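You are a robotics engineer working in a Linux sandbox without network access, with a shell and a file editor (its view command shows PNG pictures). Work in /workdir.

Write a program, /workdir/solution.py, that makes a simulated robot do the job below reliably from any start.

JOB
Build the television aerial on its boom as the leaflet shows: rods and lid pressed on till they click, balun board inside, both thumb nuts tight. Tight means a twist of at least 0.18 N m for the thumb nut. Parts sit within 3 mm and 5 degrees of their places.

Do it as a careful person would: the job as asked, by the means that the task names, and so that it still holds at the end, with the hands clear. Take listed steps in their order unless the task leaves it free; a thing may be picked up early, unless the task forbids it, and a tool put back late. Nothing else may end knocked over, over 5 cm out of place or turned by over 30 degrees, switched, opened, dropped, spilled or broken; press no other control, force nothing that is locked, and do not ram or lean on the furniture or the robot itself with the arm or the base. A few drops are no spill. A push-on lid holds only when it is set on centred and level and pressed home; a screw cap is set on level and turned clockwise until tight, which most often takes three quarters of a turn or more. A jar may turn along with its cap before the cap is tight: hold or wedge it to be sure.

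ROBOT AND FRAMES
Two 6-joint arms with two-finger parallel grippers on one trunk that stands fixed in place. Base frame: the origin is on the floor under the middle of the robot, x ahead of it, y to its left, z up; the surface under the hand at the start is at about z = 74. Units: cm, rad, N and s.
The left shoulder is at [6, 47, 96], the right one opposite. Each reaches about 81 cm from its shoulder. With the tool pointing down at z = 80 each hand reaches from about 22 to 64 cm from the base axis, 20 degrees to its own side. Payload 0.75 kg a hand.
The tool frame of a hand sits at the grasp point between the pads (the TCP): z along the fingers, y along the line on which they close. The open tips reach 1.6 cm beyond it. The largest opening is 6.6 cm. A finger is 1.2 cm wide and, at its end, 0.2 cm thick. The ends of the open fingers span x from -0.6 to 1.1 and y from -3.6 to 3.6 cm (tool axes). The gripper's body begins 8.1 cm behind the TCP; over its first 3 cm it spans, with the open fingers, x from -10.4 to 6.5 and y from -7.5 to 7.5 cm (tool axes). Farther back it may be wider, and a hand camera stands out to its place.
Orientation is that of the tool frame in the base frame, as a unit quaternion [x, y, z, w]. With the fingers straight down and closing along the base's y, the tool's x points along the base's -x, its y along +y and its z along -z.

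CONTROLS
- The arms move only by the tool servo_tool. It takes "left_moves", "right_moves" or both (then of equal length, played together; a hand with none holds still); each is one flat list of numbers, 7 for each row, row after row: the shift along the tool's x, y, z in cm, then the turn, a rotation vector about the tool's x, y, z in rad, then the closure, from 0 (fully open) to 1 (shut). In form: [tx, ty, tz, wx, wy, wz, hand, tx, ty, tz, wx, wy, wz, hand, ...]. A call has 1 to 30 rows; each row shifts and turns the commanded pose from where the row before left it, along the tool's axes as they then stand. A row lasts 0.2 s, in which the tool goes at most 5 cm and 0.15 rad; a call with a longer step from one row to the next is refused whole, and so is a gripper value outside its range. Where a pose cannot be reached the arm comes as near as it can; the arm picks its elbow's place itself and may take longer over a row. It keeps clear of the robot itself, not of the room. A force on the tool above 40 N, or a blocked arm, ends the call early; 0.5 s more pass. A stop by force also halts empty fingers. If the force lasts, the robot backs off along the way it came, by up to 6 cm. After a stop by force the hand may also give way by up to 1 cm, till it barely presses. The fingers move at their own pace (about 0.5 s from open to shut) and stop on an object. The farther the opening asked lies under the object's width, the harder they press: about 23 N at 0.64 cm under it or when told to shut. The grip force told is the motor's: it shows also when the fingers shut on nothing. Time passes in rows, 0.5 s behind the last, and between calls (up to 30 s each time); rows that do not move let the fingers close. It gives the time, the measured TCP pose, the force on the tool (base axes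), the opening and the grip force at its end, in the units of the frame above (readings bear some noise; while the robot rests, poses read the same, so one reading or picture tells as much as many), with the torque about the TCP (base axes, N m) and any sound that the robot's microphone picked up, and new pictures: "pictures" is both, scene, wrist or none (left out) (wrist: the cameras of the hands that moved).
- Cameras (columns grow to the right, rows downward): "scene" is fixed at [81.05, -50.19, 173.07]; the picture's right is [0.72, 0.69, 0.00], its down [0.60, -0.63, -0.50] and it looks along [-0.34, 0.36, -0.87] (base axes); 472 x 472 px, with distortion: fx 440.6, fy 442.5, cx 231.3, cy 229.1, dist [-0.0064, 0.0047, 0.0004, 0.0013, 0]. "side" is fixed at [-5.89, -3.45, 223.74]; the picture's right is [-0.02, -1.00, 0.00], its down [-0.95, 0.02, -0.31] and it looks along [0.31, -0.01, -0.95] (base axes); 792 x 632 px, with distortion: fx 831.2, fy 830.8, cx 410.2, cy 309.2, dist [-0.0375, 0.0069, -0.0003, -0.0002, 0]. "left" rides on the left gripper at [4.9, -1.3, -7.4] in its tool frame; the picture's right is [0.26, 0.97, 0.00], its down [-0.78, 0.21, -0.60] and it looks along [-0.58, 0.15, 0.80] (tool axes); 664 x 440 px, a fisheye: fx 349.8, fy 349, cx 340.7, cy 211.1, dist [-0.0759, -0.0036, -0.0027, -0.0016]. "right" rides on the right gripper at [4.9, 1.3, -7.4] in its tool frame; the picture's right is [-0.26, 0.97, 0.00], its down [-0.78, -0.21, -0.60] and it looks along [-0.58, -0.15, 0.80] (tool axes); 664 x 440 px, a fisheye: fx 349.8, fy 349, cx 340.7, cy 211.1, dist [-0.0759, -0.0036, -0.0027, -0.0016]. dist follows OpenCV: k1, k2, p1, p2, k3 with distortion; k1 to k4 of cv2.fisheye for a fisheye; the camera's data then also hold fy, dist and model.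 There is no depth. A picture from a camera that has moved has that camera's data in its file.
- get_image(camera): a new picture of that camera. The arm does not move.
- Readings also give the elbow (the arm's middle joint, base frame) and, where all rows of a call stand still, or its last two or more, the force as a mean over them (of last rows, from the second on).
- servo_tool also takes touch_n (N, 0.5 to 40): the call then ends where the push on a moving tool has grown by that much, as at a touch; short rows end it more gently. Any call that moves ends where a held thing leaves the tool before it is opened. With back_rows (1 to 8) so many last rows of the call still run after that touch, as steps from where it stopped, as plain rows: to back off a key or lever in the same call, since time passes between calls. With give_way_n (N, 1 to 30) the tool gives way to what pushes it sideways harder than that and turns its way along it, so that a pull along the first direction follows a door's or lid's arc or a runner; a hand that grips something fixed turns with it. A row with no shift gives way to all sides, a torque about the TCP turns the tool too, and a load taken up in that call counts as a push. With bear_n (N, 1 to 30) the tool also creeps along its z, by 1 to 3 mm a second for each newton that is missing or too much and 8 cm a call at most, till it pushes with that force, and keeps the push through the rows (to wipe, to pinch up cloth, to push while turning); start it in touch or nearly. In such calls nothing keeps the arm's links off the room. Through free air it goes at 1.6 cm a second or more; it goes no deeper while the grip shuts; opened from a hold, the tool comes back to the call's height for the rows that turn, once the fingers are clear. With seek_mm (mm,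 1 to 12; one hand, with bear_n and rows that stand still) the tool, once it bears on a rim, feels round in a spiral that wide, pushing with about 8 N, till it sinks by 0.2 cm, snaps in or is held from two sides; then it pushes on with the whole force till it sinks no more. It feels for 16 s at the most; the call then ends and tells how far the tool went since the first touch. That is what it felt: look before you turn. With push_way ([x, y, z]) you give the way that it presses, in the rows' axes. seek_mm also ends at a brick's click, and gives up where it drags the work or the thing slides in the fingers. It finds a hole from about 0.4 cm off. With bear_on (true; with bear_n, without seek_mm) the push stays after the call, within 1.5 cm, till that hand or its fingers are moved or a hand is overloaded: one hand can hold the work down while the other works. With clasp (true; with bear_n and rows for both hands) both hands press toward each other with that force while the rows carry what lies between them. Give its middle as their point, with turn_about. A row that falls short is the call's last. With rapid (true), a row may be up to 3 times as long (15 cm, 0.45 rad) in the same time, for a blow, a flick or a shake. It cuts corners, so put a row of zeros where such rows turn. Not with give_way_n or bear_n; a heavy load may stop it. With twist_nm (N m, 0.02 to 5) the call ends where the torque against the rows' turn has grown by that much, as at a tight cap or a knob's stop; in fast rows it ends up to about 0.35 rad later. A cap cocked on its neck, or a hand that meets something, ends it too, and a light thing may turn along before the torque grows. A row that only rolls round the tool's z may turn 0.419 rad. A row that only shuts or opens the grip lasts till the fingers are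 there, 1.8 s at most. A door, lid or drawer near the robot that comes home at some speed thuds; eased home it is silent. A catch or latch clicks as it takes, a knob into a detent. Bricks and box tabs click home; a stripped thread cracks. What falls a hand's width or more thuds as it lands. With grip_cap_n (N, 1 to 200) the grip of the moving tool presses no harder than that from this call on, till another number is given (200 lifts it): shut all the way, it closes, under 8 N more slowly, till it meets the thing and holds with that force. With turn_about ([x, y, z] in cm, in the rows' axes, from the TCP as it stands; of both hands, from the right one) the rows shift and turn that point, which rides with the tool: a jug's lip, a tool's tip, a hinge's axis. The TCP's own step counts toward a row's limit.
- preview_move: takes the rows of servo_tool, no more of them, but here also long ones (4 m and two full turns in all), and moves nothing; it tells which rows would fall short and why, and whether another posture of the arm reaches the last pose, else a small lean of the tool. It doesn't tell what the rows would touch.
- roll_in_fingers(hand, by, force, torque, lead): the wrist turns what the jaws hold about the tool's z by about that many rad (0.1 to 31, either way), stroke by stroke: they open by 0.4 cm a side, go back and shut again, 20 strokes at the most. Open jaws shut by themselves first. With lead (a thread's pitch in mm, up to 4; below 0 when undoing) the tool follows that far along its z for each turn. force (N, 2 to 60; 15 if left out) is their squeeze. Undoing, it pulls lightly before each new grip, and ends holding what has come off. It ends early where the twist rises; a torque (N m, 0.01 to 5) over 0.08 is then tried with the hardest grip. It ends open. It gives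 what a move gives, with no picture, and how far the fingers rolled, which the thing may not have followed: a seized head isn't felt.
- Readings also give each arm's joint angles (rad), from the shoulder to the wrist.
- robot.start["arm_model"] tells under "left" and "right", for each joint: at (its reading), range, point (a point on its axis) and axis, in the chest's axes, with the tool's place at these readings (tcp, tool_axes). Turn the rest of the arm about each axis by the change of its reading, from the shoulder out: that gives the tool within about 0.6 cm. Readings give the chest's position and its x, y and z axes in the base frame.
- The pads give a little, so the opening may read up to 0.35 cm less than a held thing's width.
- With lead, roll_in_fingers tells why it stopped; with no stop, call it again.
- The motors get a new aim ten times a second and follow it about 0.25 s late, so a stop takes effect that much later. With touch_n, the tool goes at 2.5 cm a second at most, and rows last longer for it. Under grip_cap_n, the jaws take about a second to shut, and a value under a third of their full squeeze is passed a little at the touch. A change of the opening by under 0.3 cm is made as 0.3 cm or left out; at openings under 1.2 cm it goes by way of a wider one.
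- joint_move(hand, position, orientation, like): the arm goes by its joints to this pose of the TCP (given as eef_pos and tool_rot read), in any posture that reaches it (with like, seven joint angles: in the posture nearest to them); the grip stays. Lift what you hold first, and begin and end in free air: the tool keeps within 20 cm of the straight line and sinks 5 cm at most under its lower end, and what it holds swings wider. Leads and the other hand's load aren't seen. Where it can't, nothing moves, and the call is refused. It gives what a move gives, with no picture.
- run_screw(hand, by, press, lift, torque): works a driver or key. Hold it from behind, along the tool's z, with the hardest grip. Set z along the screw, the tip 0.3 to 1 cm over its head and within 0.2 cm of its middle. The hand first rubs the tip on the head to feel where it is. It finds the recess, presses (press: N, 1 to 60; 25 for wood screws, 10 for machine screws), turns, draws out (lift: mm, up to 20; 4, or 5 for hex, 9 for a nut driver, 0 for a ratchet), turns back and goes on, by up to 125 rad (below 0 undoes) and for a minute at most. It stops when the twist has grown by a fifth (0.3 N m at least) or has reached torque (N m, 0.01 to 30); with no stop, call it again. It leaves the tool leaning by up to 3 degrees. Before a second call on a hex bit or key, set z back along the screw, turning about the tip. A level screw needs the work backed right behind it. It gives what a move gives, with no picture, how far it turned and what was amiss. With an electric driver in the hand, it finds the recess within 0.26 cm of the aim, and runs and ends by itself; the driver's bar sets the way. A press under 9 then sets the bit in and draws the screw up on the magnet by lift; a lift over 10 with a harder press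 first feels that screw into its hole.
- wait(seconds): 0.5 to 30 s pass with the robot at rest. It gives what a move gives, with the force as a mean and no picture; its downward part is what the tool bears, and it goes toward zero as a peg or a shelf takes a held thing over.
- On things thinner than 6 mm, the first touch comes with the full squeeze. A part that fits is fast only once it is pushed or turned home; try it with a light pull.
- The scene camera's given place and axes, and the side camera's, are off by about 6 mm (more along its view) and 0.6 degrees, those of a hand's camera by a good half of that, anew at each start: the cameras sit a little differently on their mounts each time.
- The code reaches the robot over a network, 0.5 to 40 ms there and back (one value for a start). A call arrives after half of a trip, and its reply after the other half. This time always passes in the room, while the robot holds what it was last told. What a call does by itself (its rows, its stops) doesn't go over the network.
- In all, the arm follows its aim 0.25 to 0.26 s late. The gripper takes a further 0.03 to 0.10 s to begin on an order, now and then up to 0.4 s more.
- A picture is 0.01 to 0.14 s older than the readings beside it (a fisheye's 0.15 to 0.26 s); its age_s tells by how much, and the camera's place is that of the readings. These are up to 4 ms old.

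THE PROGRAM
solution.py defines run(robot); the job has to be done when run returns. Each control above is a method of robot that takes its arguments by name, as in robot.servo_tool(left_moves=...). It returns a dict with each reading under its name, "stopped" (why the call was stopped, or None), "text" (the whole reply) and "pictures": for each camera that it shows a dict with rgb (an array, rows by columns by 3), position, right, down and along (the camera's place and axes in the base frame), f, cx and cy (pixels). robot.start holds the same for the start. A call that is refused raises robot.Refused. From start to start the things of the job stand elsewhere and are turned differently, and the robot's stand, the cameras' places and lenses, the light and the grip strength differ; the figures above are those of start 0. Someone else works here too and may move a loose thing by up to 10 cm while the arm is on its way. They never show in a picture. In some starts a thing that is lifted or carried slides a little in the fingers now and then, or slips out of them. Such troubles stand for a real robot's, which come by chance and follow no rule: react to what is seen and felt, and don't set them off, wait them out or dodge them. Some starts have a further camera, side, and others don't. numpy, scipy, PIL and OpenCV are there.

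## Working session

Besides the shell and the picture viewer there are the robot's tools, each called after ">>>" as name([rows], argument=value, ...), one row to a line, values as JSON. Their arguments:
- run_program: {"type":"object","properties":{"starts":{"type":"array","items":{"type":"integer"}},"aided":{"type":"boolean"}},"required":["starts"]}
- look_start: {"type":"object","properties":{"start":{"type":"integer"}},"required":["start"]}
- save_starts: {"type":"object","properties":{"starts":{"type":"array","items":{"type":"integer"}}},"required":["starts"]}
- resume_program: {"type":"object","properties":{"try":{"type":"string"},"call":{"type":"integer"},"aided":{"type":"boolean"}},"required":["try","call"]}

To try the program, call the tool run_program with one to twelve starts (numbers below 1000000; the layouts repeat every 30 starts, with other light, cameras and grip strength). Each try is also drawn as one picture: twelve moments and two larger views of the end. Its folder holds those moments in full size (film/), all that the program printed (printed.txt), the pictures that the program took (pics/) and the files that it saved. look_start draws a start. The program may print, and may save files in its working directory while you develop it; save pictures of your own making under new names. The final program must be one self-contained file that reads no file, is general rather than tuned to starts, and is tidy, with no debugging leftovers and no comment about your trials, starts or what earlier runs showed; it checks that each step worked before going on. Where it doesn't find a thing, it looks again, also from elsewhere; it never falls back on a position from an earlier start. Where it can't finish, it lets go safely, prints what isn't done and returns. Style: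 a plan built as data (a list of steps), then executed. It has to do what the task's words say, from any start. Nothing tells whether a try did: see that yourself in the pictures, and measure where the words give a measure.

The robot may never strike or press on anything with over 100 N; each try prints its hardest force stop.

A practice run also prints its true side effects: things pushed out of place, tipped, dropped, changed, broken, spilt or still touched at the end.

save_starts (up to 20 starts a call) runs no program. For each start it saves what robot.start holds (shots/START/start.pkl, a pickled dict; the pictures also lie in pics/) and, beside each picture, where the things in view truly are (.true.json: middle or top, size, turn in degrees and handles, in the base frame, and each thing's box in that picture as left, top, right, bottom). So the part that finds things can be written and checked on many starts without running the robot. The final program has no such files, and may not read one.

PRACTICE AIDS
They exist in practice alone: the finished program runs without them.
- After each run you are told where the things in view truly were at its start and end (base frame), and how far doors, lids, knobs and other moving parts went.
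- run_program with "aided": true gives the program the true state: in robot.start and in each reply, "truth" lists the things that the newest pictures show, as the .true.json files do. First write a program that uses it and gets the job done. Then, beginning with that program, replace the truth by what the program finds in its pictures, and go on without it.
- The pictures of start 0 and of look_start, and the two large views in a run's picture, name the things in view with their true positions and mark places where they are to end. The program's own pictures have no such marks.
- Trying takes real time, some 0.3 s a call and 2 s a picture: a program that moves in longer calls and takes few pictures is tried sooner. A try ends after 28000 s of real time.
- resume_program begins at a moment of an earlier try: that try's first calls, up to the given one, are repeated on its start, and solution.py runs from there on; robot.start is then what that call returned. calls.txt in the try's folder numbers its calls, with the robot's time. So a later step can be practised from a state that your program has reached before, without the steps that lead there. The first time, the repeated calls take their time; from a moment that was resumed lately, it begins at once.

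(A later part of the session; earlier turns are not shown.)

```bash
cd /workdir; cat > survey2.py <<'E'
import json,pickle,glob,numpy as np
import matplotlib
E
python3 -c "import matplotlib" ; python3 -c "import mujoco"; python3 -c "import torch"; python3 -c "import sklearn"; python3 -c "import numba"; pip list 2>/dev/null; which gcc g++ cc; grep -E "^---" survey.txt | cut -c1-200; for n in "aerial" "balun" "dipole  " "dipole lid" "reflector" "thumb"; do echo $n; grep "$n" survey.txt | sed 's/\[[0-9.]*, [0-9.]*, [0-9.]*\] \(-\?[0-9.]* [0-9]* \)/\1/' | cut -c14- | paste -sd' ' | fold -w 220; done
```

```text
--- 0 [('scene', (472, 472), [81.05, -50.19, 173.07]), ('side', (632, 792), [-5.89, -3.45, 223.74])] [27.93, 7.74, 105.56] [29.34, -19.74, 110.88] [-0.02, -0.01, 95.98]
--- 1 [('scene', (472, 472), [-31.87, 120.71, 191.26]), ('side', (632, 792), [6.88, 10.05, 184.54])] [32.86, 12.94, 98.92] [32.47, -13.91, 98.95] [-0.01, -0.0, 96.0]
--- 2 [('scene', (472, 472), [14.36, 88.49, 195.34]), ('side', (632, 792), [16.56, 8.39, 190.91])] [33.32, 11.82, 98.88] [42.55, -26.64, 101.5] [-0.01, 0.01, 96.0]
--- 3 [('scene', (472, 472), [90.93, -52.48, 172.68]), ('side', (632, 792), [19.46, -23.99, 193.26])] [35.21, 0.98, 98.64] [35.23, -34.34, 109.65] [-0.01, -0.01, 96.02]
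--- 4 [('scene', (472, 472), [89.38, 39.65, 167.85]), ('side', (632, 792), [7.51, -44.89, 223.13])] [35.14, 1.89, 98.66] [33.55, -38.73, 103.54] [-0.01, -0.01, 96.01]
--- 5 [('scene', (472, 472), [69.28, 40.32, 172.18]), ('side', (632, 792), [19.51, -18.85, 190.97])] [34.64, 6.75, 101.62] [35.61, -31.19, 102.8] [-0.01, -0.02, 96.01]
--- 6 [('scene', (472, 472), [-1.35, 72.75, 199.39]), ('side', (632, 792), [62.8, -8.78, 231.35])] [34.96, 4.64, 98.71] [38.58, -26.88, 102.83] [-0.02, -0.01, 96.01]
--- 7 [('scene', (472, 472), [14.68, 45.08, 175.56]), ('side', (632, 792), [-4.03, -35.14, 220.56])] [34.2, 8.78, 101.4] [41.12, -36.65, 108.39] [0.02, 0.01, 96.0]
--- 8 [('scene', (472, 472), [73.53, 65.64, 150.52]), ('side', (632, 792), [7.24, 1.71, 184.33])] [34.85, 5.97, 103.57] [43.21, -30.52, 102.14] [0.03, 0.0, 96.0]
--- 9 [('scene', (472, 472), [87.82, 66.69, 196.01]), ('side', (632, 792), [1.86, -10.9, 216.83])] [31.37, 16.33, 110.22] [32.94, -12.68, 103.59] [-0.01, -0.01, 95.99]
--- 10 [('scene', (472, 472), [2.56, 89.97, 190.26]), ('side', (632, 792), [63.54, -2.47, 228.47])] [33.38, 11.57, 103.72] [31.15, -16.78, 106.2] [0.01, -0.01, 96.0]
--- 11 [('scene', (472, 472), [88.25, 58.41, 164.49]), ('side', (632, 792), [19.2, -6.71, 195.62])] [32.45, 14.18, 104.1] [32.01, -14.92, 105.68] [0.01, 0.01, 95.98]
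--- 12 [('scene', (472, 472), [31.39, 111.32, 173.96]), ('side', (632, 792), [9.83, -17.76, 187.08])] [32.82, 13.06, 98.9] [36.91, -19.54, 102.6] [-0.01, -0.0, 96.0]
--- 13 [('scene', (472, 472), [-30.86, 115.21, 191.58]), ('side', (632, 792), [20.01, -12.29, 190.06])] [34.93, 4.87, 98.73] [46.53, -36.46, 101.93] [-0.02, 0.01, 96.01]
--- 14 [('scene', (472, 472), [47.03, 87.34, 145.02]), ('side', (632, 792), [-2.02, -7.53, 187.94])] [34.08, 9.38, 98.82] [38.39, -26.97, 107.62] [0.01, 0.01, 96.01]
--- 15 [('scene', (472, 472), [65.75, 68.67, 157.31]), ('side', (632, 792), [15.97, -12.06, 188.0])] [33.08, 12.3, 98.91] [26.49, -11.5, 106.23] [-0.0, -0.0, 96.01]
--- 16 [('scene', (472, 472), [-39.41, 106.11, 215.85]), ('side', (632, 792), [53.44, -18.38, 194.14])] [27.99, 7.3, 105.37] [41.89, -23.73, 101.01] [-0.0, -0.01, 95.98]
--- 17 [('scene', (472, 472), [28.09, 72.12, 159.58]), ('side', (632, 792), [18.64, -18.49, 192.51])] [28.35, 5.67, 104.63] [35.01, -22.86, 105.34] [-0.01, 0.01, 96.01]
--- 18 [('scene', (472, 472), [31.61, 71.13, 158.11]), ('side', (632, 792), [-7.9, 15.53, 221.7])] [28.9, 0.9, 104.11] [37.79, -34.52, 109.48] [0.0, 0.0, 96.0]
--- 19 [('scene', (472, 472), [72.35, 52.39, 159.27]), ('side', (632, 792), [2.57, -14.56, 222.8])] [28.86, 1.43, 105.27] [32.08, -32.87, 111.78] [-0.01, 0.02, 95.98]
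--- 20 [('scene', (472, 472), [89.58, 67.27, 158.02]), ('side', (632, 792), [-11.83, 96.56, 181.01])] [27.4, 9.58, 106.71] [30.31, -18.24, 109.27] [0.01, -0.0, 96.01]
--- 21 [('scene', (472, 472), [60.93, 57.79, 166.75]), ('side', (632, 792), [7.38, -8.45, 223.82])] [34.27, 8.76, 103.25] [29.43, -19.64, 110.67] [-0.01, -0.01, 96.02]
--- 22 [('scene', (472, 472), [-9.88, 64.64, 195.77]), ('side', (632, 792), [13.58, -6.11, 190.15])] [28.88, 0.83, 105.69] [44.0, -36.6, 103.73] [-0.01, -0.01, 96.0]
--- 23 [('scene', (472, 472), [-88.21, 123.66, 222.93]), ('side', (632, 792), [52.89, -8.49, 186.94])] [33.62, 10.87, 104.85] [30.9, -17.24, 111.2] [-0.01, -0.01, 95.98]
--- 24 [('scene', (472, 472), [83.09, 54.89, 157.77]), ('side', (632, 792), [19.24, -15.04, 192.44])] [35.15, 2.75, 98.7] [33.06, -25.64, 106.05] [0.0, -0.0, 95.97]
--- 25 [('scene', (472, 472), [75.57, 97.29, 168.44]), ('side', (632, 792), [19.25, -15.28, 193.19])] [28.05, 7.11, 107.09] [36.04, -26.65, 108.18] [0.0, -0.01, 96.01]
--- 26 [('scene', (472, 472), [92.71, 57.27, 155.1]), ('side', (632, 792), [2.93, 8.88, 192.3])] [34.35, 8.08, 101.72] [36.01, -21.22, 104.42] [-0.0, 0.01, 96.01]
--- 27 [('scene', (472, 472), [83.08, 52.57, 158.45]), ('side', (632, 792), [13.87, 4.26, 191.7])] [28.84, -0.67, 101.1] [39.16, -35.31, 104.47] [0.01, -0.01, 96.0]
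--- 28 [('scene', (472, 472), [86.02, -43.51, 168.63]), ('side', (632, 792), [17.67, 23.47, 185.4])] [34.21, 8.69, 98.82] [35.19, -22.53, 103.44] [0.0, 0.01, 95.98]
--- 29 [('scene', (472, 472), [80.89, 59.85, 166.25]), ('side', (632, 792), [2.7, -13.94, 224.0])] [33.36, 11.52, 98.87] [32.06, -14.82, 101.68] [0.01, 0.0, 96.0]
aerial
 [46.0, -2.5, 80.0] -90.0 0 [74.8, 85.3]   [46.0, 2.5, 80.0] -90.0 0 [74.8, 85.3]   [46.0, 2.5, 80.0] -90.0 0 [74.8, 85.3]   [46.0, -12.5, 80.0] -90.0 0 [74.8, 85.3]   [46.0, -7.5, 80.0] -90.0 0 [74.8, 85.3]   [46.0, -7.
5, 80.0] -90.0 0 [74.8, 85.3]   [51.0, -2.5, 80.0] -90.0 0 [74.8, 85.3]   [51.0, -7.5, 80.0] -90.0 0 [74.8, 85.3]   [46.0, -2.5, 80.0] -90.0 0 [74.8, 85.3]   [46.0, 2.5, 80.0] -90.0 0 [74.8, 85.3]   [46.0, 2.5, 80.0] -90
.0 0 [74.8, 85.3]   [46.0, 2.5, 80.0] -90.0 0 [74.8, 85.3]   [46.0, 2.5, 80.0] -90.0 0 [74.8, 85.3]   [46.0, -7.5, 80.0] -90.0 0 [74.8, 85.3]   [46.0, 2.5, 80.0] -90.0 0 [74.8, 85.3]   [46.0, 2.5, 80.0] -90.0 0 [74.8, 85
.3]   [46.0, 2.5, 80.0] -90.0 0 [74.8, 85.3]   [46.0, -2.5, 80.0] -90.0 0 [74.8, 85.3]   [46.0, -7.5, 80.0] -90.0 0 [74.8, 85.3]   [46.0, -12.5, 80.0] -90.0 0 [74.8, 85.3]   [46.0, 2.5, 80.0] -90.0 0 [74.8, 85.3]   [46.0
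, -2.5, 80.0] -90.0 0 [74.8, 85.3]   [46.0, -7.5, 80.0] -90.0 0 [74.8, 85.3]   [46.0, 2.5, 80.0] -90.0 0 [74.8, 85.3]   [46.0, -7.5, 80.0] -90.0 0 [74.8, 85.3]   [46.0, -7.5, 80.0] -90.0 0 [74.8, 85.3]   [46.0, -7.5, 80.
0] -90.0 0 [74.8, 85.3]   [46.0, -7.5, 80.0] -90.0 0 [74.8, 85.3]   [46.0, 2.5, 80.0] -90.0 0 [74.8, 85.3]   [46.0, 2.5, 80.0] -90.0 0 [74.8, 85.3] 
balun
 [37.0, 32.7, 75.9] 122.0 0 [74.8, 77.0]   [35.0, 33.8, 75.9] -96.0 0 [74.8, 77.0]   [30.9, 48.2, 75.8] -38.0 15 [74.0, 77.5]   [29.3, 31.9, 75.9] -140.0 0 [74.8, 77.0]   [46.6, 38.3, 75.7] 117.0 15 [74.0, 77.5]   [38.0,
 6.2, 75.9] -162.0 0 [74.8, 77.0]   [42.8, 10.1, 75.9] 158.0 0 [74.8, 77.0]   [37.7, 36.5, 75.9] 74.0 0 [74.8, 77.0]   [37.4, 10.8, 75.9] -18.0 0 [74.8, 77.0]   [29.5, 42.2, 75.9] 103.0 0 [74.8, 77.0]   [35.8, 48.4, 75.7
] -164.0 14 [74.0, 77.4]   [50.8, 48.6, 75.6] 9.0 14 [74.0, 77.3]   [50.3, 48.7, 75.7] 47.0 13 [74.0, 77.3]   [28.5, 9.5, 75.8] -67.0 16 [74.0, 77.6]   [32.4, 47.3, 75.9] -176.0 0 [74.8, 77.0]   [43.7, 39.9, 75.9] 90.0 0
 [74.8, 77.0]   [50.8, 47.1, 75.9] 129.0 0 [74.8, 77.0]   [35.7, 41.4, 75.9] 95.0 0 [74.8, 77.0]   [30.5, 36.3, 75.9] 61.0 0 [74.8, 77.0]   [51.8, 30.8, 75.9] 170.0 0 [74.8, 77.0]   [30.9, 8.9, 75.9] 15.0 0 [74.8, 77.0] 
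  [31.6, 16.2, 75.9] -1.0 0 [74.8, 77.0]   [30.0, 28.9, 75.9] 140.0 0 [74.8, 77.0]   [28.4, 41.0, 75.7] 15.0 19 [74.0, 77.5]   [28.4, 30.2, 75.7] -168.0 20 [74.0, 77.5]   [48.5, 35.1, 75.9] 148.0 0 [74.8, 77.0]   [30.2, 
26.8, 75.9] 22.0 0 [74.8, 77.0]   [36.9, 32.7, 75.9] 37.0 0 [74.8, 77.0]   [29.1, 44.9, 75.9] 178.0 0 [74.8, 77.0]   [34.7, 30.4, 75.9] 96.0 0 [74.8, 77.0] 
dipole
 [55.0, 36.2, 76.2] 119.0 0 [74.8, 77.6]   [50.5, 36.9, 76.2] -90.0 0 [74.8, 77.6]   [50.5, 36.9, 76.2] -90.0 0 [74.8, 77.6]   [50.2, 26.4, 76.2] 76.0 0 [74.8, 77.6]   [50.5, 26.9, 76.2] -90.0 0 [74.8, 77.6]   [51.9, 25.
9, 76.2] 92.0 0 [74.8, 77.6]   [55.5, 31.9, 76.2] -90.0 0 [74.8, 77.6]   [57.5, 30.3, 76.2] 101.0 0 [74.8, 77.6]   [60.9, 34.5, 76.2] 79.0 0 [74.8, 77.6]   [52.9, 38.2, 76.2] -94.0 0 [74.8, 77.6]   [50.5, 36.9, 76.2] -90
.0 0 [74.8, 77.6]   [50.5, 36.9, 76.2] -90.0 0 [74.8, 77.6]   [50.5, 36.9, 76.2] -90.0 0 [74.8, 77.6]   [50.1, 31.6, 76.2] 118.0 0 [74.8, 77.6]   [50.5, 36.9, 76.2] -90.0 0 [74.8, 77.6]   [59.5, 37.6, 76.2] -92.0 0 [74.8
, 77.6]   [50.5, 36.9, 76.2] -90.0 0 [74.8, 77.6]   [50.5, 31.9, 76.2] -90.0 0 [74.8, 77.6]   [50.5, 26.9, 76.2] -90.0 0 [74.8, 77.6]   [50.5, 21.9, 76.2] -90.0 0 [74.8, 77.6]   [50.5, 36.9, 76.2] -90.0 0 [74.8, 77.6]   
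[51.3, 32.8, 76.2] 83.0 0 [74.8, 77.6]   [60.0, 29.9, 76.2] -98.0 0 [74.8, 77.6]   [50.5, 36.9, 76.2] -90.0 0 [74.8, 77.6]   [55.7, 27.0, 76.2] 90.0 0 [74.8, 77.6]   [50.5, 26.9, 76.2] -90.0 0 [74.8, 77.6]   [50.5, 26.9,
 76.2] -90.0 0 [74.8, 77.6]   [53.2, 30.2, 76.2] 95.0 0 [74.8, 77.6]   [59.2, 40.2, 76.2] 72.0 0 [74.8, 77.6]   [50.6, 36.0, 76.2] 89.0 0 [74.8, 77.6] 
dipole lid
 [34.2, 23.5, 76.1] 21.0 0 [74.8, 77.4]   [29.3, 27.2, 76.1] 90.0 0 [74.8, 77.4]   [43.8, 48.2, 76.0] -161.0 12 [74.0, 78.0]   [29.9, 21.3, 76.1] -65.0 0 [74.8, 77.4]   [29.5, 25.7, 76.1] -123.0 0 [74.8, 77.4]   [47.5, 3
4.2, 76.1] -90.0 0 [74.8, 77.4]   [36.2, 39.7, 76.1] -85.0 0 [74.8, 77.4]   [36.0, 26.0, 76.1] 89.0 0 [74.8, 77.4]   [32.8, 32.6, 76.1] 47.0 0 [74.8, 77.4]   [34.8, 33.2, 76.1] 10.0 0 [74.8, 77.4]   [30.2, 36.1, 76.1] 70
.0 0 [74.8, 77.4]   [33.2, 35.0, 76.1] -95.0 0 [74.8, 77.4]   [30.8, 45.1, 76.1] 32.0 0 [74.8, 77.4]   [37.0, -1.0, 76.1] -114.0 0 [74.8, 77.4]   [49.8, 47.2, 76.1] -76.0 0 [74.8, 77.4]   [31.4, 36.5, 76.1] 80.0 0 [74.8,
 77.4]   [44.0, 48.7, 75.9] 176.0 11 [74.0, 77.8]   [33.2, 30.0, 76.1] -95.0 0 [74.8, 77.4]   [33.2, 25.0, 76.1] -95.0 0 [74.8, 77.4]   [41.6, 32.8, 76.1] -102.0 15 [74.0, 78.1]   [46.9, 48.6, 75.9] 178.0 12 [74.0, 77.8]
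   [32.1, 41.9, 76.1] -26.0 0 [74.8, 77.4]   [40.9, 38.0, 76.0] -155.0 12 [74.0, 78.1]   [38.0, 23.9, 76.1] 175.0 0 [74.8, 77.4]   [40.4, 38.6, 75.9] 155.0 10 [74.0, 77.8]   [33.2, 25.0, 76.1] -95.0 0 [74.8, 77.4]   [42.
1, 37.3, 76.1] 114.0 0 [74.8, 77.4]   [36.3, 16.2, 76.1] 51.0 0 [74.8, 77.4]   [28.7, 29.4, 76.1] -96.0 15 [74.0, 78.1]   [50.1, 48.4, 76.0] -36.0 10 [74.0, 77.9] 
reflector
 [49.0, -37.3, 80.2] -90.0 0 [74.8, 85.7]   [49.0, -32.3, 80.2] -90.0 0 [74.8, 85.7]   [49.0, -32.3, 80.2] -90.0 0 [74.8, 85.7]   [49.0, -47.3, 80.2] -90.0 0 [74.8, 85.7]   [49.0, -42.3, 80.2] -90.0 0 [74.8, 85.7]   [49.
0, -42.3, 80.2] -90.0 0 [74.8, 85.7]   [54.0, -37.3, 80.2] -90.0 0 [74.8, 85.7]   [54.0, -42.3, 80.2] -90.0 0 [74.8, 85.7]   [49.0, -37.3, 80.2] -90.0 0 [74.8, 85.7]   [49.0, -32.3, 80.2] -90.0 0 [74.8, 85.7]   [49.0, -3
2.3, 80.2] -90.0 0 [74.8, 85.7]   [49.0, -32.3, 80.2] -90.0 0 [74.8, 85.7]   [49.0, -32.3, 80.2] -90.0 0 [74.8, 85.7]   [49.0, -42.3, 80.2] -90.0 0 [74.8, 85.7]   [49.0, -32.3, 80.2] -90.0 0 [74.8, 85.7]   [49.0, -32.3, 
80.2] -90.0 0 [74.8, 85.7]   [49.0, -32.3, 80.2] -90.0 0 [74.8, 85.7]   [49.0, -37.3, 80.2] -90.0 0 [74.8, 85.7]   [49.0, -42.3, 80.2] -90.0 0 [74.8, 85.7]   [49.0, -47.3, 80.2] -90.0 0 [74.8, 85.7]   [49.0, -32.3, 80.2]
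 -90.0 0 [74.8, 85.7]   [49.0, -37.3, 80.2] -90.0 0 [74.8, 85.7]   [49.0, -42.3, 80.2] -90.0 0 [74.8, 85.7]   [49.0, -32.3, 80.2] -90.0 0 [74.8, 85.7]   [49.0, -42.3, 80.2] -90.0 0 [74.8, 85.7]   [49.0, -42.3, 80.2] -90.
0 0 [74.8, 85.7]   [49.0, -42.3, 80.2] -90.0 0 [74.8, 85.7]   [49.0, -42.3, 80.2] -90.0 0 [74.8, 85.7]   [43.8, -43.8, 80.2] -91.0 0 [74.8, 85.7]   [49.0, -32.3, 80.2] -90.0 0 [74.8, 85.7] 
thumb
 [32.1, -5.1, 76.1] -141.0 90 [74.8, 77.4]   [33.8, -13.5, 76.1] 64.0 90 [74.8, 77.4]   [29.8, -29.1, 76.1] 97.0 90 [74.8, 77.4]   [39.0, -21.8, 76.1] -71.0 90 [74.8, 77.4]   [27.1, -35.3, 75.4] -144.0 70 [73.3, 77.5]   
[29.2, -24.6, 76.1] 75.0 90 [74.5, 77.6]   [29.6, -43.5, 76.1] 39.0 90 [74.8, 77.4]   [39.3, -26.6, 76.1] 174.0 90 [74.8, 77.4]   [27.1, -27.4, 75.3] -180.0 90 [73.4, 77.1]   [32.7, -55.6, 75.7] -78.0 180 [74.0, 77.4]   
[38.9, -22.1, 76.1] 44.0 90 [74.8, 77.4]   [40.3, -49.9, 76.1] 70.0 90 [74.8, 77.4]   [37.5, -35.5, 76.5] 90.0 0 [74.8, 78.2]   [40.9, -48.5, 75.5] -14.0 99 [73.7, 77.3]   [35.3, -39.8, 76.1] 37.0 90 [74.8, 77.4]   [45.4
, -56.1, 75.3] -61.0 90 [73.4, 77.1]   [37.1, -22.1, 76.1] 153.0 90 [74.8, 77.4]   [55.1, -47.4, 76.1] -51.0 90 [74.8, 77.4]   [29.8, -20.5, 76.1] 148.0 90 [74.8, 77.4]   [37.8, -0.9, 76.1] 27.0 90 [74.8, 77.4]   [31.4, 
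-27.4, 76.1] 106.0 90 [74.8, 77.4]   [43.1, -46.4, 75.7] -92.0 180 [74.0, 77.4]   [25.5, -23.5, 75.3] 137.0 90 [73.7, 76.8]   [37.6, -7.6, 76.1] 54.0 90 [74.5, 77.6]   [25.9, -25.1, 75.7] 163.0 180 [74.0, 77.4]   [37.6, 
-13.4, 76.1] -47.0 90 [74.8, 77.4]   [30.6, -42.3, 76.1] 72.0 90 [74.8, 77.4]   [47.5, -54.6, 75.3] -71.0 90 [73.7, 76.8]   [37.0, -25.2, 76.1] 93.0 90 [74.5, 77.6]   [42.9, -46.3, 75.7] -76.0 180 [74.0, 77.4]   [28.1, -
41.8, 75.5] -154.0 98 [73.9, 77.2]   [36.2, 4.5, 76.1] 178.0 90 [74.5, 77.6]   [40.1, -44.2, 75.3] -97.0 90 [73.7, 76.8]   [42.5, -38.9, 76.1] 30.0 90 [74.8, 77.4]   [36.8, -17.9, 76.1] -19.0 90 [74.8, 77.4]   [40.4, -44
.5, 76.1] -93.0 90 [74.8, 77.4]   [34.3, -54.3, 75.4] -73.0 70 [73.5, 77.3]   [49.6, -52.0, 76.1] -121.0 90 [74.8, 77.4]   [36.7, -55.4, 76.1] 106.0 90 [74.5, 77.6]   [41.6, -59.0, 75.5] -115.0 66 [73.6, 77.3]   [26.4, -
24.8, 75.3] -172.0 90 [73.7, 76.8]   [38.1, -23.5, 76.1] 80.0 90 [74.5, 77.6]   [35.9, -28.6, 76.1] 101.0 90 [74.8, 77.4]   [37.4, -10.9, 76.1] 118.0 90 [74.8, 77.4]   [34.7, -30.3, 76.1] 94.0 90 [74.8, 77.4]   [36.4, -2
4.7, 76.1] 71.0 90 [74.8, 77.4]   [27.2, -36.2, 75.4] 166.0 67 [73.6, 77.3]   [30.0, -44.4, 75.4] -85.0 67 [73.6, 77.3]   [32.2, -31.2, 76.1] 164.0 90 [74.8, 77.4]   [36.1, -20.9, 76.1] 86.0 90 [74.8, 77.4]   [29.2, -39.
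0, 76.1] 57.0 90 [74.5, 77.6]   [39.6, -3.4, 76.1] 1.0 90 [74.5, 77.6]   [30.7, -41.1, 76.1] 167.0 90 [74.5, 77.6]   [36.8, -15.6, 76.1] 40.0 90 [74.5, 77.6]   [33.0, -53.4, 75.5] -160.0 99 [73.4, 77.6]   [38.1, -28.9, 7
6.1] 150.0 90 [74.8, 77.4]   [32.5, -37.1, 76.1] 95.0 90 [74.5, 77.6]   [38.8, -20.5, 76.1] 79.0 90 [74.5, 77.6]   [27.0, -27.3, 75.3] 108.0 90 [73.5, 77.1]   [55.2, -47.1, 75.3] 129.0 90 [73.4, 77.1] Traceback (most recent call last):
  File "<string>", line 1, in <module>
    import matplotlib
ModuleNotFoundError: No module named 'matplotlib'
Traceback (most recent call last):
  File "<string>", line 1, in <module>
    import torch
ModuleNotFoundError: No module named 'torch'
Traceback (most recent call last):
  File "<string>", line 1, in <module>
    import sklearn
ModuleNotFoundError: No module named 'sklearn'
Traceback (most recent call last):
  File "<string>", line 1, in <module>
    import numba
ModuleNotFoundError: No module named 'numba'
which: no gcc in (/usr/local/sbin:/usr/local/bin:/usr/sbin:/usr/bin:/sbin:/bin)
which: no g++ in (/usr/local/sbin:/usr/local/bin:/usr/sbin:/usr/bin:/sbin:/bin)
which: no cc in (/usr/local/sbin:/usr/local/bin:/usr/sbin:/usr/bin:/sbin:/bin)
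```

```bash
mkdir -p /workdir/dev; cd /workdir; cat > dev/base0.py <<'E'
import numpy as np, cv2, time, pickle
from scipy.spatial.transform import Rotation as Rot
def unit(v):
    v=np.asarray(v,float); return v/np.linalg.norm(v)
def rv(w): return Rot.from_rotvec(w).as_matrix()
def logr(R): return Rot.from_matrix(R).as_rotvec()
DOWN=np.diag([-1.,1,-1])
CAM={'left':np.array([4.9,-1.3,-7.4]),'right':np.array([4.9,1.3,-7.4])}
CAMR={'left':np.array([[0.26,0.97,0],[-0.78,0.21,-0.60],[-0.58,0.15,0.80]]).T,'right':np.array([[-0.26,0.97,0],[-0.78,-0.21,-0.60],[-0.58,-0.15,0.80]]).T}
def pose(r,h): return np.array(r[h+'_eef_pos']),Rot.from_quat(r[h+'_tool_rot']).as_matrix()
class Bot:
    def __init__(s,robot):
        s.robot=robot; s.r=robot.start
        s.cmd={h:pose(s.r,h) for h in('left','right')}; s.grip={'left':0,'right':0}
    def go(s,h,p,R,grip=None,step=4.0,turn=0.14,hold=2,**kw):
        p0,R0=s.cmd[h]; p=np.array(p,float)
        if grip is not None: s.grip[h]=grip
        w=logr(R0.T@R); n=max(1,int(np.ceil(max(np.linalg.norm(p-p0)/step,np.linalg.norm(w)/turn))))
        rows=[]
        for i in range(n):
            Ri=R0@rv(w*i/n); rows.append(list(Ri.T@(p-p0)/n)+list(w/n)+[s.grip[h]])
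        rows+= [[0]*6+[s.grip[h]]]*hold
        for i in range(0,len(rows),30):
            s.r=s.robot.servo_tool(**{h+'_moves':[float(x) for r in rows[i:i+30] for x in r]},**kw)
        s.cmd[h]=(p,R)
        pm,Rm=pose(s.r,h)
        print(h,'t',s.r['t'],'cmd',p.round(2),'err',(pm-p).round(2),np.degrees(logr(Rm@R.T)).round(1),'F',s.r[h+'_ft_force'],s.r['stopped'],s.r[h+'_joint angles'])
        return s.r
    def look(s,h,target,dist,az,el_tilt,**kw):
        """tool z leans by el_tilt toward azimuth az; camera axis through target"""
        R=rv([0,0,az])@rv([0,-el_tilt,0])@DOWN
        a=R@unit(CAMR[h][:,2]); c=np.array(target,float)-dist*a
        return s.go(h,c-R@CAM[h],R,**kw)
E
cat dev/base0.py > solution.py; cat >> solution.py <<'E'
def run(robot):
    b=Bot(robot); r=robot.start
    print(r.keys())
    p,R=b.cmd['left']
    for i in range(3): b.go('left',p,R)
    print(b.r['text'])
    b.go('left',p+[0,0,5],R); b.go('left',p,R)
    d=np.radians
    b.look('left',[76,12,92],24,0,d(25),pictures='wrist')
    print(b.r['text']); print(b.r.keys()); print(b.r.get('truth'))
    b.look('left',[74,12,85],20,0,d(25),pictures='wrist')
    b.look('left',[74,0,85],20,d(-10),d(30),pictures='wrist')
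    b.look('left',[74,-3,81],18,d(-15),d(30),pictures='wrist')
    b.go('left',[40,20,100],DOWN)
    b.look('left',[34,10,76],14,d(0),d(0),pictures='wrist')
    b.look('left',[34,10,76],14,d(-50),d(0),pictures='wrist')
    b.look('left',[34,23.5,76],15,d(0),d(0),pictures='wrist')
    b.look('left',[37,32.7,76],14,d(0),d(0),pictures='wrist')
    b.look('left',[55,36,76],16,d(0),d(0),pictures='wrist')
    b.go('left',[45,30,95],DOWN)
    b.look('left',[46,18,83],14,d(0),d(0),pictures='wrist')
    b.go('left',[35,35,100],DOWN)
    b.look('right',[46,-22,83],16,d(0),d(0),pictures='wrist')
    b.look('right',[49,-37,80],21,d(0),d(0),pictures='wrist')
    b.look('right',[49,-37,80],21,d(60),d(0),pictures='wrist')
    b.go('right',[34,-25,95],DOWN)
    b.look('right',[33.8,-13.5,76],14,d(0),d(0),pictures='wrist')
    b.look('right',[33.8,-13.5,76],14,d(70),d(0),pictures='wrist')
    b.look('right',[33.8,-13.5,76],14,d(70),d(0),grip=1,pictures='wrist')
    print(b.r['text'])
E
```

```text
(no output)
```

>>> run_program(starts=[0], aided=true)

```text
start 0: the program ran to its end; ended at 47 s after 25 calls; force stops 0; side effects: none; picture: runs/004_start0/film.png
truly, at the start (base frame, cm): dipole middle [55.0, 36.2, 76.2], turned 119.0 degrees; balun board middle [37.0, 32.7, 75.9], turned 122.0 degrees; reflector grid middle [49.0, -37.3, 80.2], turned -90.0 degrees; short director rod middle [34.0, 10.0, 75.7], turned 65.0 degrees; short director rod middle [31.9, -9.2, 75.7], turned -96.0 degrees; short director rod middle [33.6, -24.9, 75.7], turned 88.0 degrees; short director rod middle [33.7, -45.4, 75.7], turned -176.0 degrees; long director rod middle [60.9, 16.0, 75.7], turned -5.0 degrees; long director rod middle [57.7, -2.8, 75.7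], turned 143.0 degrees; long director rod middle [59.7, -18.5, 76.3], turned 0.0 degrees; long director rod middle [56.7, -47.1, 75.7], turned 77.0 degrees; dipole lid middle [34.2, 23.5, 76.1], turned 21.0 degrees; thumb nut middle [32.1, -5.1, 76.1], turned -141.0 degrees; thumb nut middle [33.8, -13.5, 76.1], turned 64.0 degrees; aerial boom middle [46.0, -2.5, 80.0], turned -90.0 degrees; blue job board middle [46.0, -2.5, 74.4], turned -90.0 degrees
truly, at the end (base frame, cm): dipole middle [55.0, 36.2, 76.2], turned 119.0 degrees; balun board middle [37.0, 32.7, 75.9], turned 122.0 degrees; reflector grid middle [49.0, -37.3, 80.2], turned -90.0 degrees; short director rod middle [34.0, 10.0, 75.7], turned 65.0 degrees; short director rod middle [31.9, -9.2, 75.7], turned -96.0 degrees; short director rod middle [33.6, -24.9, 75.7], turned 88.0 degrees; short director rod middle [33.7, -45.4, 75.7], turned -176.0 degrees; long director rod middle [60.9, 16.0, 75.7], turned -5.0 degrees; long director rod middle [57.7, -2.8, 75.7], turned 143.0 degrees; long director rod middle [59.7, -18.5, 76.3], turned 0.0 degrees; long director rod middle [56.7, -47.1, 75.7], turned 77.0 degrees; dipole lid middle [34.2, 23.5, 76.1], turned 21.0 degrees; thumb nut middle [32.1, -5.1, 76.1], turned -141.0 degrees; thumb nut middle [33.8, -13.5, 76.1], turned 64.0 degrees; blue job board middle [46.0, -2.5, 74.4], turned -90.0 degrees; aerial boom middle [46.0, -2.5, 80.0], turned -90.0 degrees
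 25.4 cmd [50.61 34.9  81.41] err [-17.51   1.47   8.53] [-0.1  8.7  5.9] F [-3.7, 0.2, -0.2] None [0.333, 0.021, 0.0, 2.119, 0.066, 1.143, 0.403]
left t 27.2 cmd [45. 30. 95.] err [-14.58   1.48   8.59] [0.6 9.3 6. ] F [0.6, 0.5, -2.6] None [0.511, -0.134, 0.0, 1.812, 0.08, 1.607, 0.613]
left t 28.9 cmd [42.78 17.2  86.81] err [-14.45   1.44   9.61] [0.6 8.5 5.9] F [-3.0, 4.1, -0.6] None [0.843, 0.117, 0.0, 1.758, 0.113, 1.372, 0.915]
left t 31.1 cmd [ 35.  35. 100.] err [-14.58   0.21  10.43] [0.5 9.1 5.9] F [-0.3, -0.6, -1.8] None [0.59, -0.476, 0.0, 1.888, 0.093, 1.861, 0.71]
right t 33.4 cmd [ 41.61 -20.9   88.41] err [-0.01  0.11  0.51] [ 0.5 -0.3 -0.2] F [0.3, 0.6, 1.7] None [0.634, 0.386, 0.0, 1.62, 0.005, 1.127, 0.634]
right t 35.2 cmd [ 41.71 -35.15  89.41] err [-0.07  0.18 -0.37] [ 0.3  0.7 -0.2] F [3.5, 1.9, -0.4] None [0.319, 0.206, 0.0, 1.894, 0.012, 1.054, 0.318]
right t 37.7 cmd [ 43.75 -42.38  89.41] err [-0.41  0.31 -0.34] [ 0.5  0.7 -0.1] F [-2.6, 0.2, -1.2] None [0.126, 0.206, 0.0, 1.892, 0.012, 1.056, -0.927]
right t 40.3 cmd [ 34. -25.  95.] err [-0.1  -0.14 -0.48] [-0.5  1.1  0. ] F [0.6, -0.4, -2.4] None [0.661, 0.066, 0.0, 1.881, 0.005, 1.215, 0.66]
right t 42.2 cmd [ 30.58 -12.7   79.81] err [-0.05 -0.25  0.13] [-0.2  0.2  0. ] F [-2.0, -2.6, 0.8] None [0.946, 0.494, 0.0, 1.794, 0.002, 0.86, 0.944]
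right t 45.0 cmd [ 31.94 -16.26  79.81] err [-0.12  0.22 -0.39] [-0.4  0.3  0. ] F [2.8, 3.0, -1.8] None [0.874, 0.466, 0.0, 1.868, 0.0, 0.817, -0.347]
right t 46.5 cmd [ 31.94 -16.26  79.81] err [-0.14  0.08 -0.36] [-0.7  0.5  0. ] F [0.6, 0.9, -1.8] None [0.874, 0.466, 0.0, 1.868, -0.003, 0.824, -0.347]
t: 46.5
left_eef_pos: [20.48, 35.25, 110.61]
left_tool_rot: [-0.051, 0.996, 0.002, -0.076]
left_ft_force: [0.2, -2.1, -0.9]
left_mean force: [0.6, -1.08, -0.33]
left_wrist_torque: [-0.01, 0.0, 0.06]
left_width: 6.6
left_grip_force: 0.1
left_joint angles: [0.586, -0.48, 0.0, 1.883, 0.093, 1.862, 0.71]
left_elbow: [-1.11, 51.68, 125.41]
right_eef_pos: [31.8, -16.18, 79.45]
right_tool_rot: [-0.574, 0.819, -0.003, -0.007]
right_ft_force: [0.6, 0.9, -1.8]
right_mean force: [1.38, 1.95, -1.79]
right_wrist_torque: [0.06, 0.01, -0.02]
right_width: 0.0
right_grip_force: 16.4
right_joint angles: [0.874, 0.466, 0.0, 1.868, -0.003, 0.824, -0.347]
right_elbow: [18.01, -32.61, 120.08]
right joints allow a turn about the tool's z of: [3.316, -2.618]
chest position: [-0.02, -0.01, 95.98]
chest axes: [[1.0, 0.0, 0.0], [0.0, 1.0, 0.0], [0.0, 0.0, 1.0]]
```

```bash
cd /workdir/runs/004_start0; ls . pics film; head -c 5000 printed.txt; cat calls.txt | cut -c1-200 | head -12
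```

```text
.:
calls.txt
film
film.png
pics
printed.txt
solution.py

film:
00_0s.png
01_6s.png
02_12s.png
03_12s.png
04_17s.png
05_24s.png
06_29s.png
07_35s.png
08_40s.png
09_40s.png
10_46s.png
11_47s.png

pics:
000_left.json
000_left.png
000_right.json
000_right.png
000_scene.json
000_scene.png
000_side.json
000_side.png
007_left.json
007_left.png
008_left.json
008_left.png
009_left.json
009_left.png
010_left.json
010_left.png
013_left.json
013_left.png
015_left.json
015_left.png
016_left.json
016_left.png
017_left.json
017_left.png
019_left.json
019_left.png
021_left.json
021_left.png
024_right.json
024_right.png
025_right.json
025_right.png
027_right.json
027_right.png
030_right.json
030_right.png
031_right.json
031_right.png
032_right.json
032_right.png
dict_keys(['stopped', 'text', 't', 'left_eef_pos', 'left_tool_rot', 'left_ft_force', 'left_wrist_torque', 'left_width', 'left_grip_force', 'left_joint angles', 'left_elbow', 'right_eef_pos', 'right_tool_rot', 'right_ft_force', 'right_wrist_torque', 'right_width', 'right_grip_force', 'right_joint angles', 'right_elbow', 'chest position', 'chest axes', 'truth', 'pictures', 'arm_model'])
left t 1.2 cmd [ 27.93   7.74 105.56] err [ 0.04 -0.07 -0.04] [-0.1  0.   0. ] F [2.1, -2.8, 1.6] None [1.061, 0.339, 0.0, 1.126, 0.0, 1.696, 1.058]
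left t 2.5 cmd [ 27.93   7.74 105.56] err [ 0.04 -0.06 -0.05] [0. 0. 0.] F [1.5, -1.4, 1.2] None [1.061, 0.339, 0.0, 1.126, 0.002, 1.696, 1.058]
left t 3.7 cmd [ 27.93   7.74 105.56] err [ 0.03 -0.06 -0.05] [0. 0. 0.] F [0.9, -0.7, 0.0] None [1.061, 0.339, 0.0, 1.126, 0.002, 1.696, 1.058]
t: 3.7
left_eef_pos: [27.96, 7.68, 105.51]
left_tool_rot: [0.002, 1.0, 0.009, -0.005]
left_ft_force: [0.9, -0.7, 0.0]
left_mean force: [0.23, -0.23, 0.01]
left_wrist_torque: [-0.02, -0.03, 0.01]
left_width: 6.6
left_grip_force: 0.2
left_joint angles: [1.061, 0.339, 0.0, 1.126, 0.002, 1.696, 1.058]
left_elbow: [13.61, 33.41, 122.31]
right_eef_pos: [29.31, -19.76, 110.9]
right_tool_rot: [-0.002, 1.0, -0.008, -0.007]
right_ft_force: [-1.5, -1.2, -0.6]
right_mean force: [-0.87, -1.48, -1.27]
right_wrist_torque: [0.0, -0.01, -0.01]
right_width: 6.6
right_grip_force: 0.0
right_joint angles: [0.862, 0.024, 0.0, 1.377, 0.002, 1.761, 0.859]
right_elbow: [10.39, -41.89, 125.8]
left joints allow a turn about the tool's z of: [4.014, -1.92]
chest position: [-0.02, -0.01, 95.98]
chest axes: [[1.0, 0.0, 0.0], [0.0, 1.0, 0.0], [0.0, 0.0, 1.0]]
left t 5.0 cmd [ 27.93   7.74 110.56] err [-0.13  0.15  0.19] [-0.1  0.   0. ] F [-3.1, 4.5, -2.7] None [1.061, 0.374, 0.0, 0.894, 0.002, 1.892, 1.058]
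left t 6.3 cmd [ 27.93   7.74 105.56] err [ 0.07 -0.13 -0.43] [0.5 0.3 0. ] F [3.0, -5.5, 1.9] None [1.061, 0.349, 0.0, 1.124, 0.002, 1.7, 1.058]
left t 8.4 cmd [62.83  9.7  98.89] err [-10.19  -0.7    1.1 ] [0.1 8.6 0.4] F [1.6, -2.1, 0.2] None [0.749, 0.956, 0.0, 0.25, -0.199, 1.724, 0.702]
t: 8.4
left_eef_pos: [52.64, 9.0, 99.99]
left_tool_rot: [-0.003, 0.99, 0.002, 0.143]
left_ft_force: [1.6, -2.1, 0.2]
left_wrist_torque: [0.0, 0.08, 0.08]
left_width: 6.6
left_grip_force: 0.1
left_joint angles: [0.749, 0.956, 0.0, 0.25, -0.199, 1.724, 0.702]
left_elbow: [26.49, 28.0, 108.37]
left hand out of reach, approached as far as the arm can: row 7 (row 7: the arm is stretched; short by 2.5 cm and 0.035 rad)
right_eef_pos: [29.32, -19.75, 110.92]
right_tool_rot: [-0.002, 1.0, -0.007, -0.007]
right_ft_force: [-0.9, -1.1, -1.0]
right_wrist_torque: [0.01, -0.01, 0.0]
right_width: 6.6
right_grip_force: 0.0
right_joint angles: [0.862, 0.024, 0.0, 1.377, 0.002, 1.761, 0.859]
right_elbow: [10.39, -41.89, 125.8]
left joints allow a turn about the tool's z of: [3.665, -2.269]
chest position: [-0.02, -0.01, 95.98]
chest axes: [[1.0, 0.0, 0.0], [0.0, 1.0, 0.0], [0.0, 0.0, 1.0]]
dict_keys(['stopped', 'text', 't', 'left_eef_pos', 'left_tool_rot', 'left_ft_force', 'left_wrist_torque', 'left_width', 'left_grip_force', 'left_joint angles', 'left_elbow', 'left hand out of reach, approached as far as the arm can', 'right_eef_pos', 'right_tool_rot', 'right_ft_force', 'right_wrist_torque', 'right_width', 'right_grip_force', 'right_joint angles', 'right_elbow', "left joints allow a turn about the tool's z of", 'chest position', 'chest axes', 'truth', 'pictures'])
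[{'name': 'dipole', 'centre': [55.0, 36.2, 76.2], 'size': [8.2, 22.6, 2.8], 'yaw': 119.0, 'tilt': 0, 'foot_top_z': [74.8, 77.6]}, {'name': 'balun board', 'centre': [37.0, 32.7, 75.9], 'size': [3.5, 4.3, 2.2], 'yaw': 122.0, 'tilt': 0, 'foot_top_z': [74.8, 77.0]}, {'name': 'reflector grid', 'centre': [49.0, -37.3, 80.2], 'size': [6.7, 24.0, 10.9], 'yaw': -90.0, 'tilt': 0, 'foot_top_z': [74.8, 85.7]}, {'name': 'short director rod', 'centre': [34.0, 10.0, 75.7], 'size': [1.8, 12.5, 3.1], 'yaw': 65.0, 'tilt': 90, 'foot_top_z': [74.8, 76.6]}, {'name': 'short director rod', 'centre': [31.9, -9.2, 75.7], 'size': [1.8, 12.5, 3.1], 'yaw': -96.0, 'tilt': 90, 'foot_top_z': [74.8, 76.6]}, {'name': 'short director rod', 'centre': [33.6, -24.9, 75.7], 'size': [1.8, 12.5, 3.1], 'yaw': 88.0, 'tilt': 90, 'foot_top_z': [74.8, 76.6]}, {'name': 'short director rod', 'centre': [33.7, -45.4, 75.7], 'size': [1.8, 12.5, 3.1], 'yaw': -176.0, 'tilt': 90, 'foot_top_z': [74.8, 76.6]}, {'name': 'long director rod', 'centre': [60.9, 16.0, 75.7], 'size': [1.8, 14.8, 3.1], 'yaw': -5.0, 'tilt': 90, 'foot_top_z': [74.8, 76.6]}, {'name': 'long director rod', 'centre': [57.7, -2.8, 75.7], 'size': [1.8, 14.8, 3.1], 'yaw': 143.0, 'tilt': 90, 'foot_top_z': [74.8, 76.6]}, {'name': 'long director rod', 'centre': [59.7, -18.5, 76.3], 'size': [1.8, 14.8, 3.1], 'yaw': 0.0, 'tilt': 0, 'foot_top_z': [74.8, 77.9]}, {'name': 'long director rod', 'centre': [56.7, -47.1, 75.7], 'size': [1.8, 14.8, 3.1], 'yaw': 77.0, 'tilt': 90, 'foot_top_z':1 1.2 s servo_tool
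2 2.5 s servo_tool
3 3.7 s servo_tool
4 5.0 s servo_tool
5 6.3 s servo_tool
6 8.4 s servo_tool
7 9.9 s servo_tool
8 11.1 s servo_tool
9 11.8 s servo_tool
10 14.9 s servo_tool
11 17.3 s servo_tool
12 19.6 s servo_tool
```

```bash
cd /workdir; cat > mont.py <<'E'
import sys,cv2,numpy as np
def mont(files,out,cols=2,scale=1.0,crop=None):
    ims=[]
    for f in files:
        im=cv2.imread(f) if isinstance(f,str) else f
        if crop: im=im[crop[1]:crop[3],crop[0]:crop[2]]
        if scale!=1: im=cv2.resize(im,None,fx=scale,fy=scale,interpolation=cv2.INTER_CUBIC if scale>1 else cv2.INTER_AREA)
        im=im.copy()
        if isinstance(f,str): cv2.putText(im,f.split('/')[-1][:-4],(3,14),0,0.5,(0,255,0),1)
        ims.append(im)
    h=max(i.shape[0] for i in ims); w=max(i.shape[1] for i in ims)
    rows=-(-len(ims)//cols); M=np.zeros((rows*h,cols*w,3),np.uint8)
    for k,i in enumerate(ims): M[k//cols*h:k//cols*h+i.shape[0],k%cols*w:k%cols*w+i.shape[1]]=i
    cv2.imwrite(out,M)
if __name__=='__main__':
    import argparse
    a=argparse.ArgumentParser(); a.add_argument('f',nargs='+'); a.add_argument('-c',type=int,default=2); a.add_argument('-s',type=float,default=1); a.add_argument('-o',default='/workdir/pics/m.png'); a.add_argument('--crop',type=int,nargs=4)
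    a=a.parse_args(); mont(a.f,a.o,a.c,a.s,a.crop)
E
cd runs/004_start0/pics; python3 /workdir/mont.py 024_right.png 025_right.png 027_right.png 030_right.png 031_right.png 032_right.png; python3 /workdir/mont.py 007_left.png 008_left.png 009_left.png 017_left.png -o /workdir/pics/m2.png
```

```text
(no output)
```

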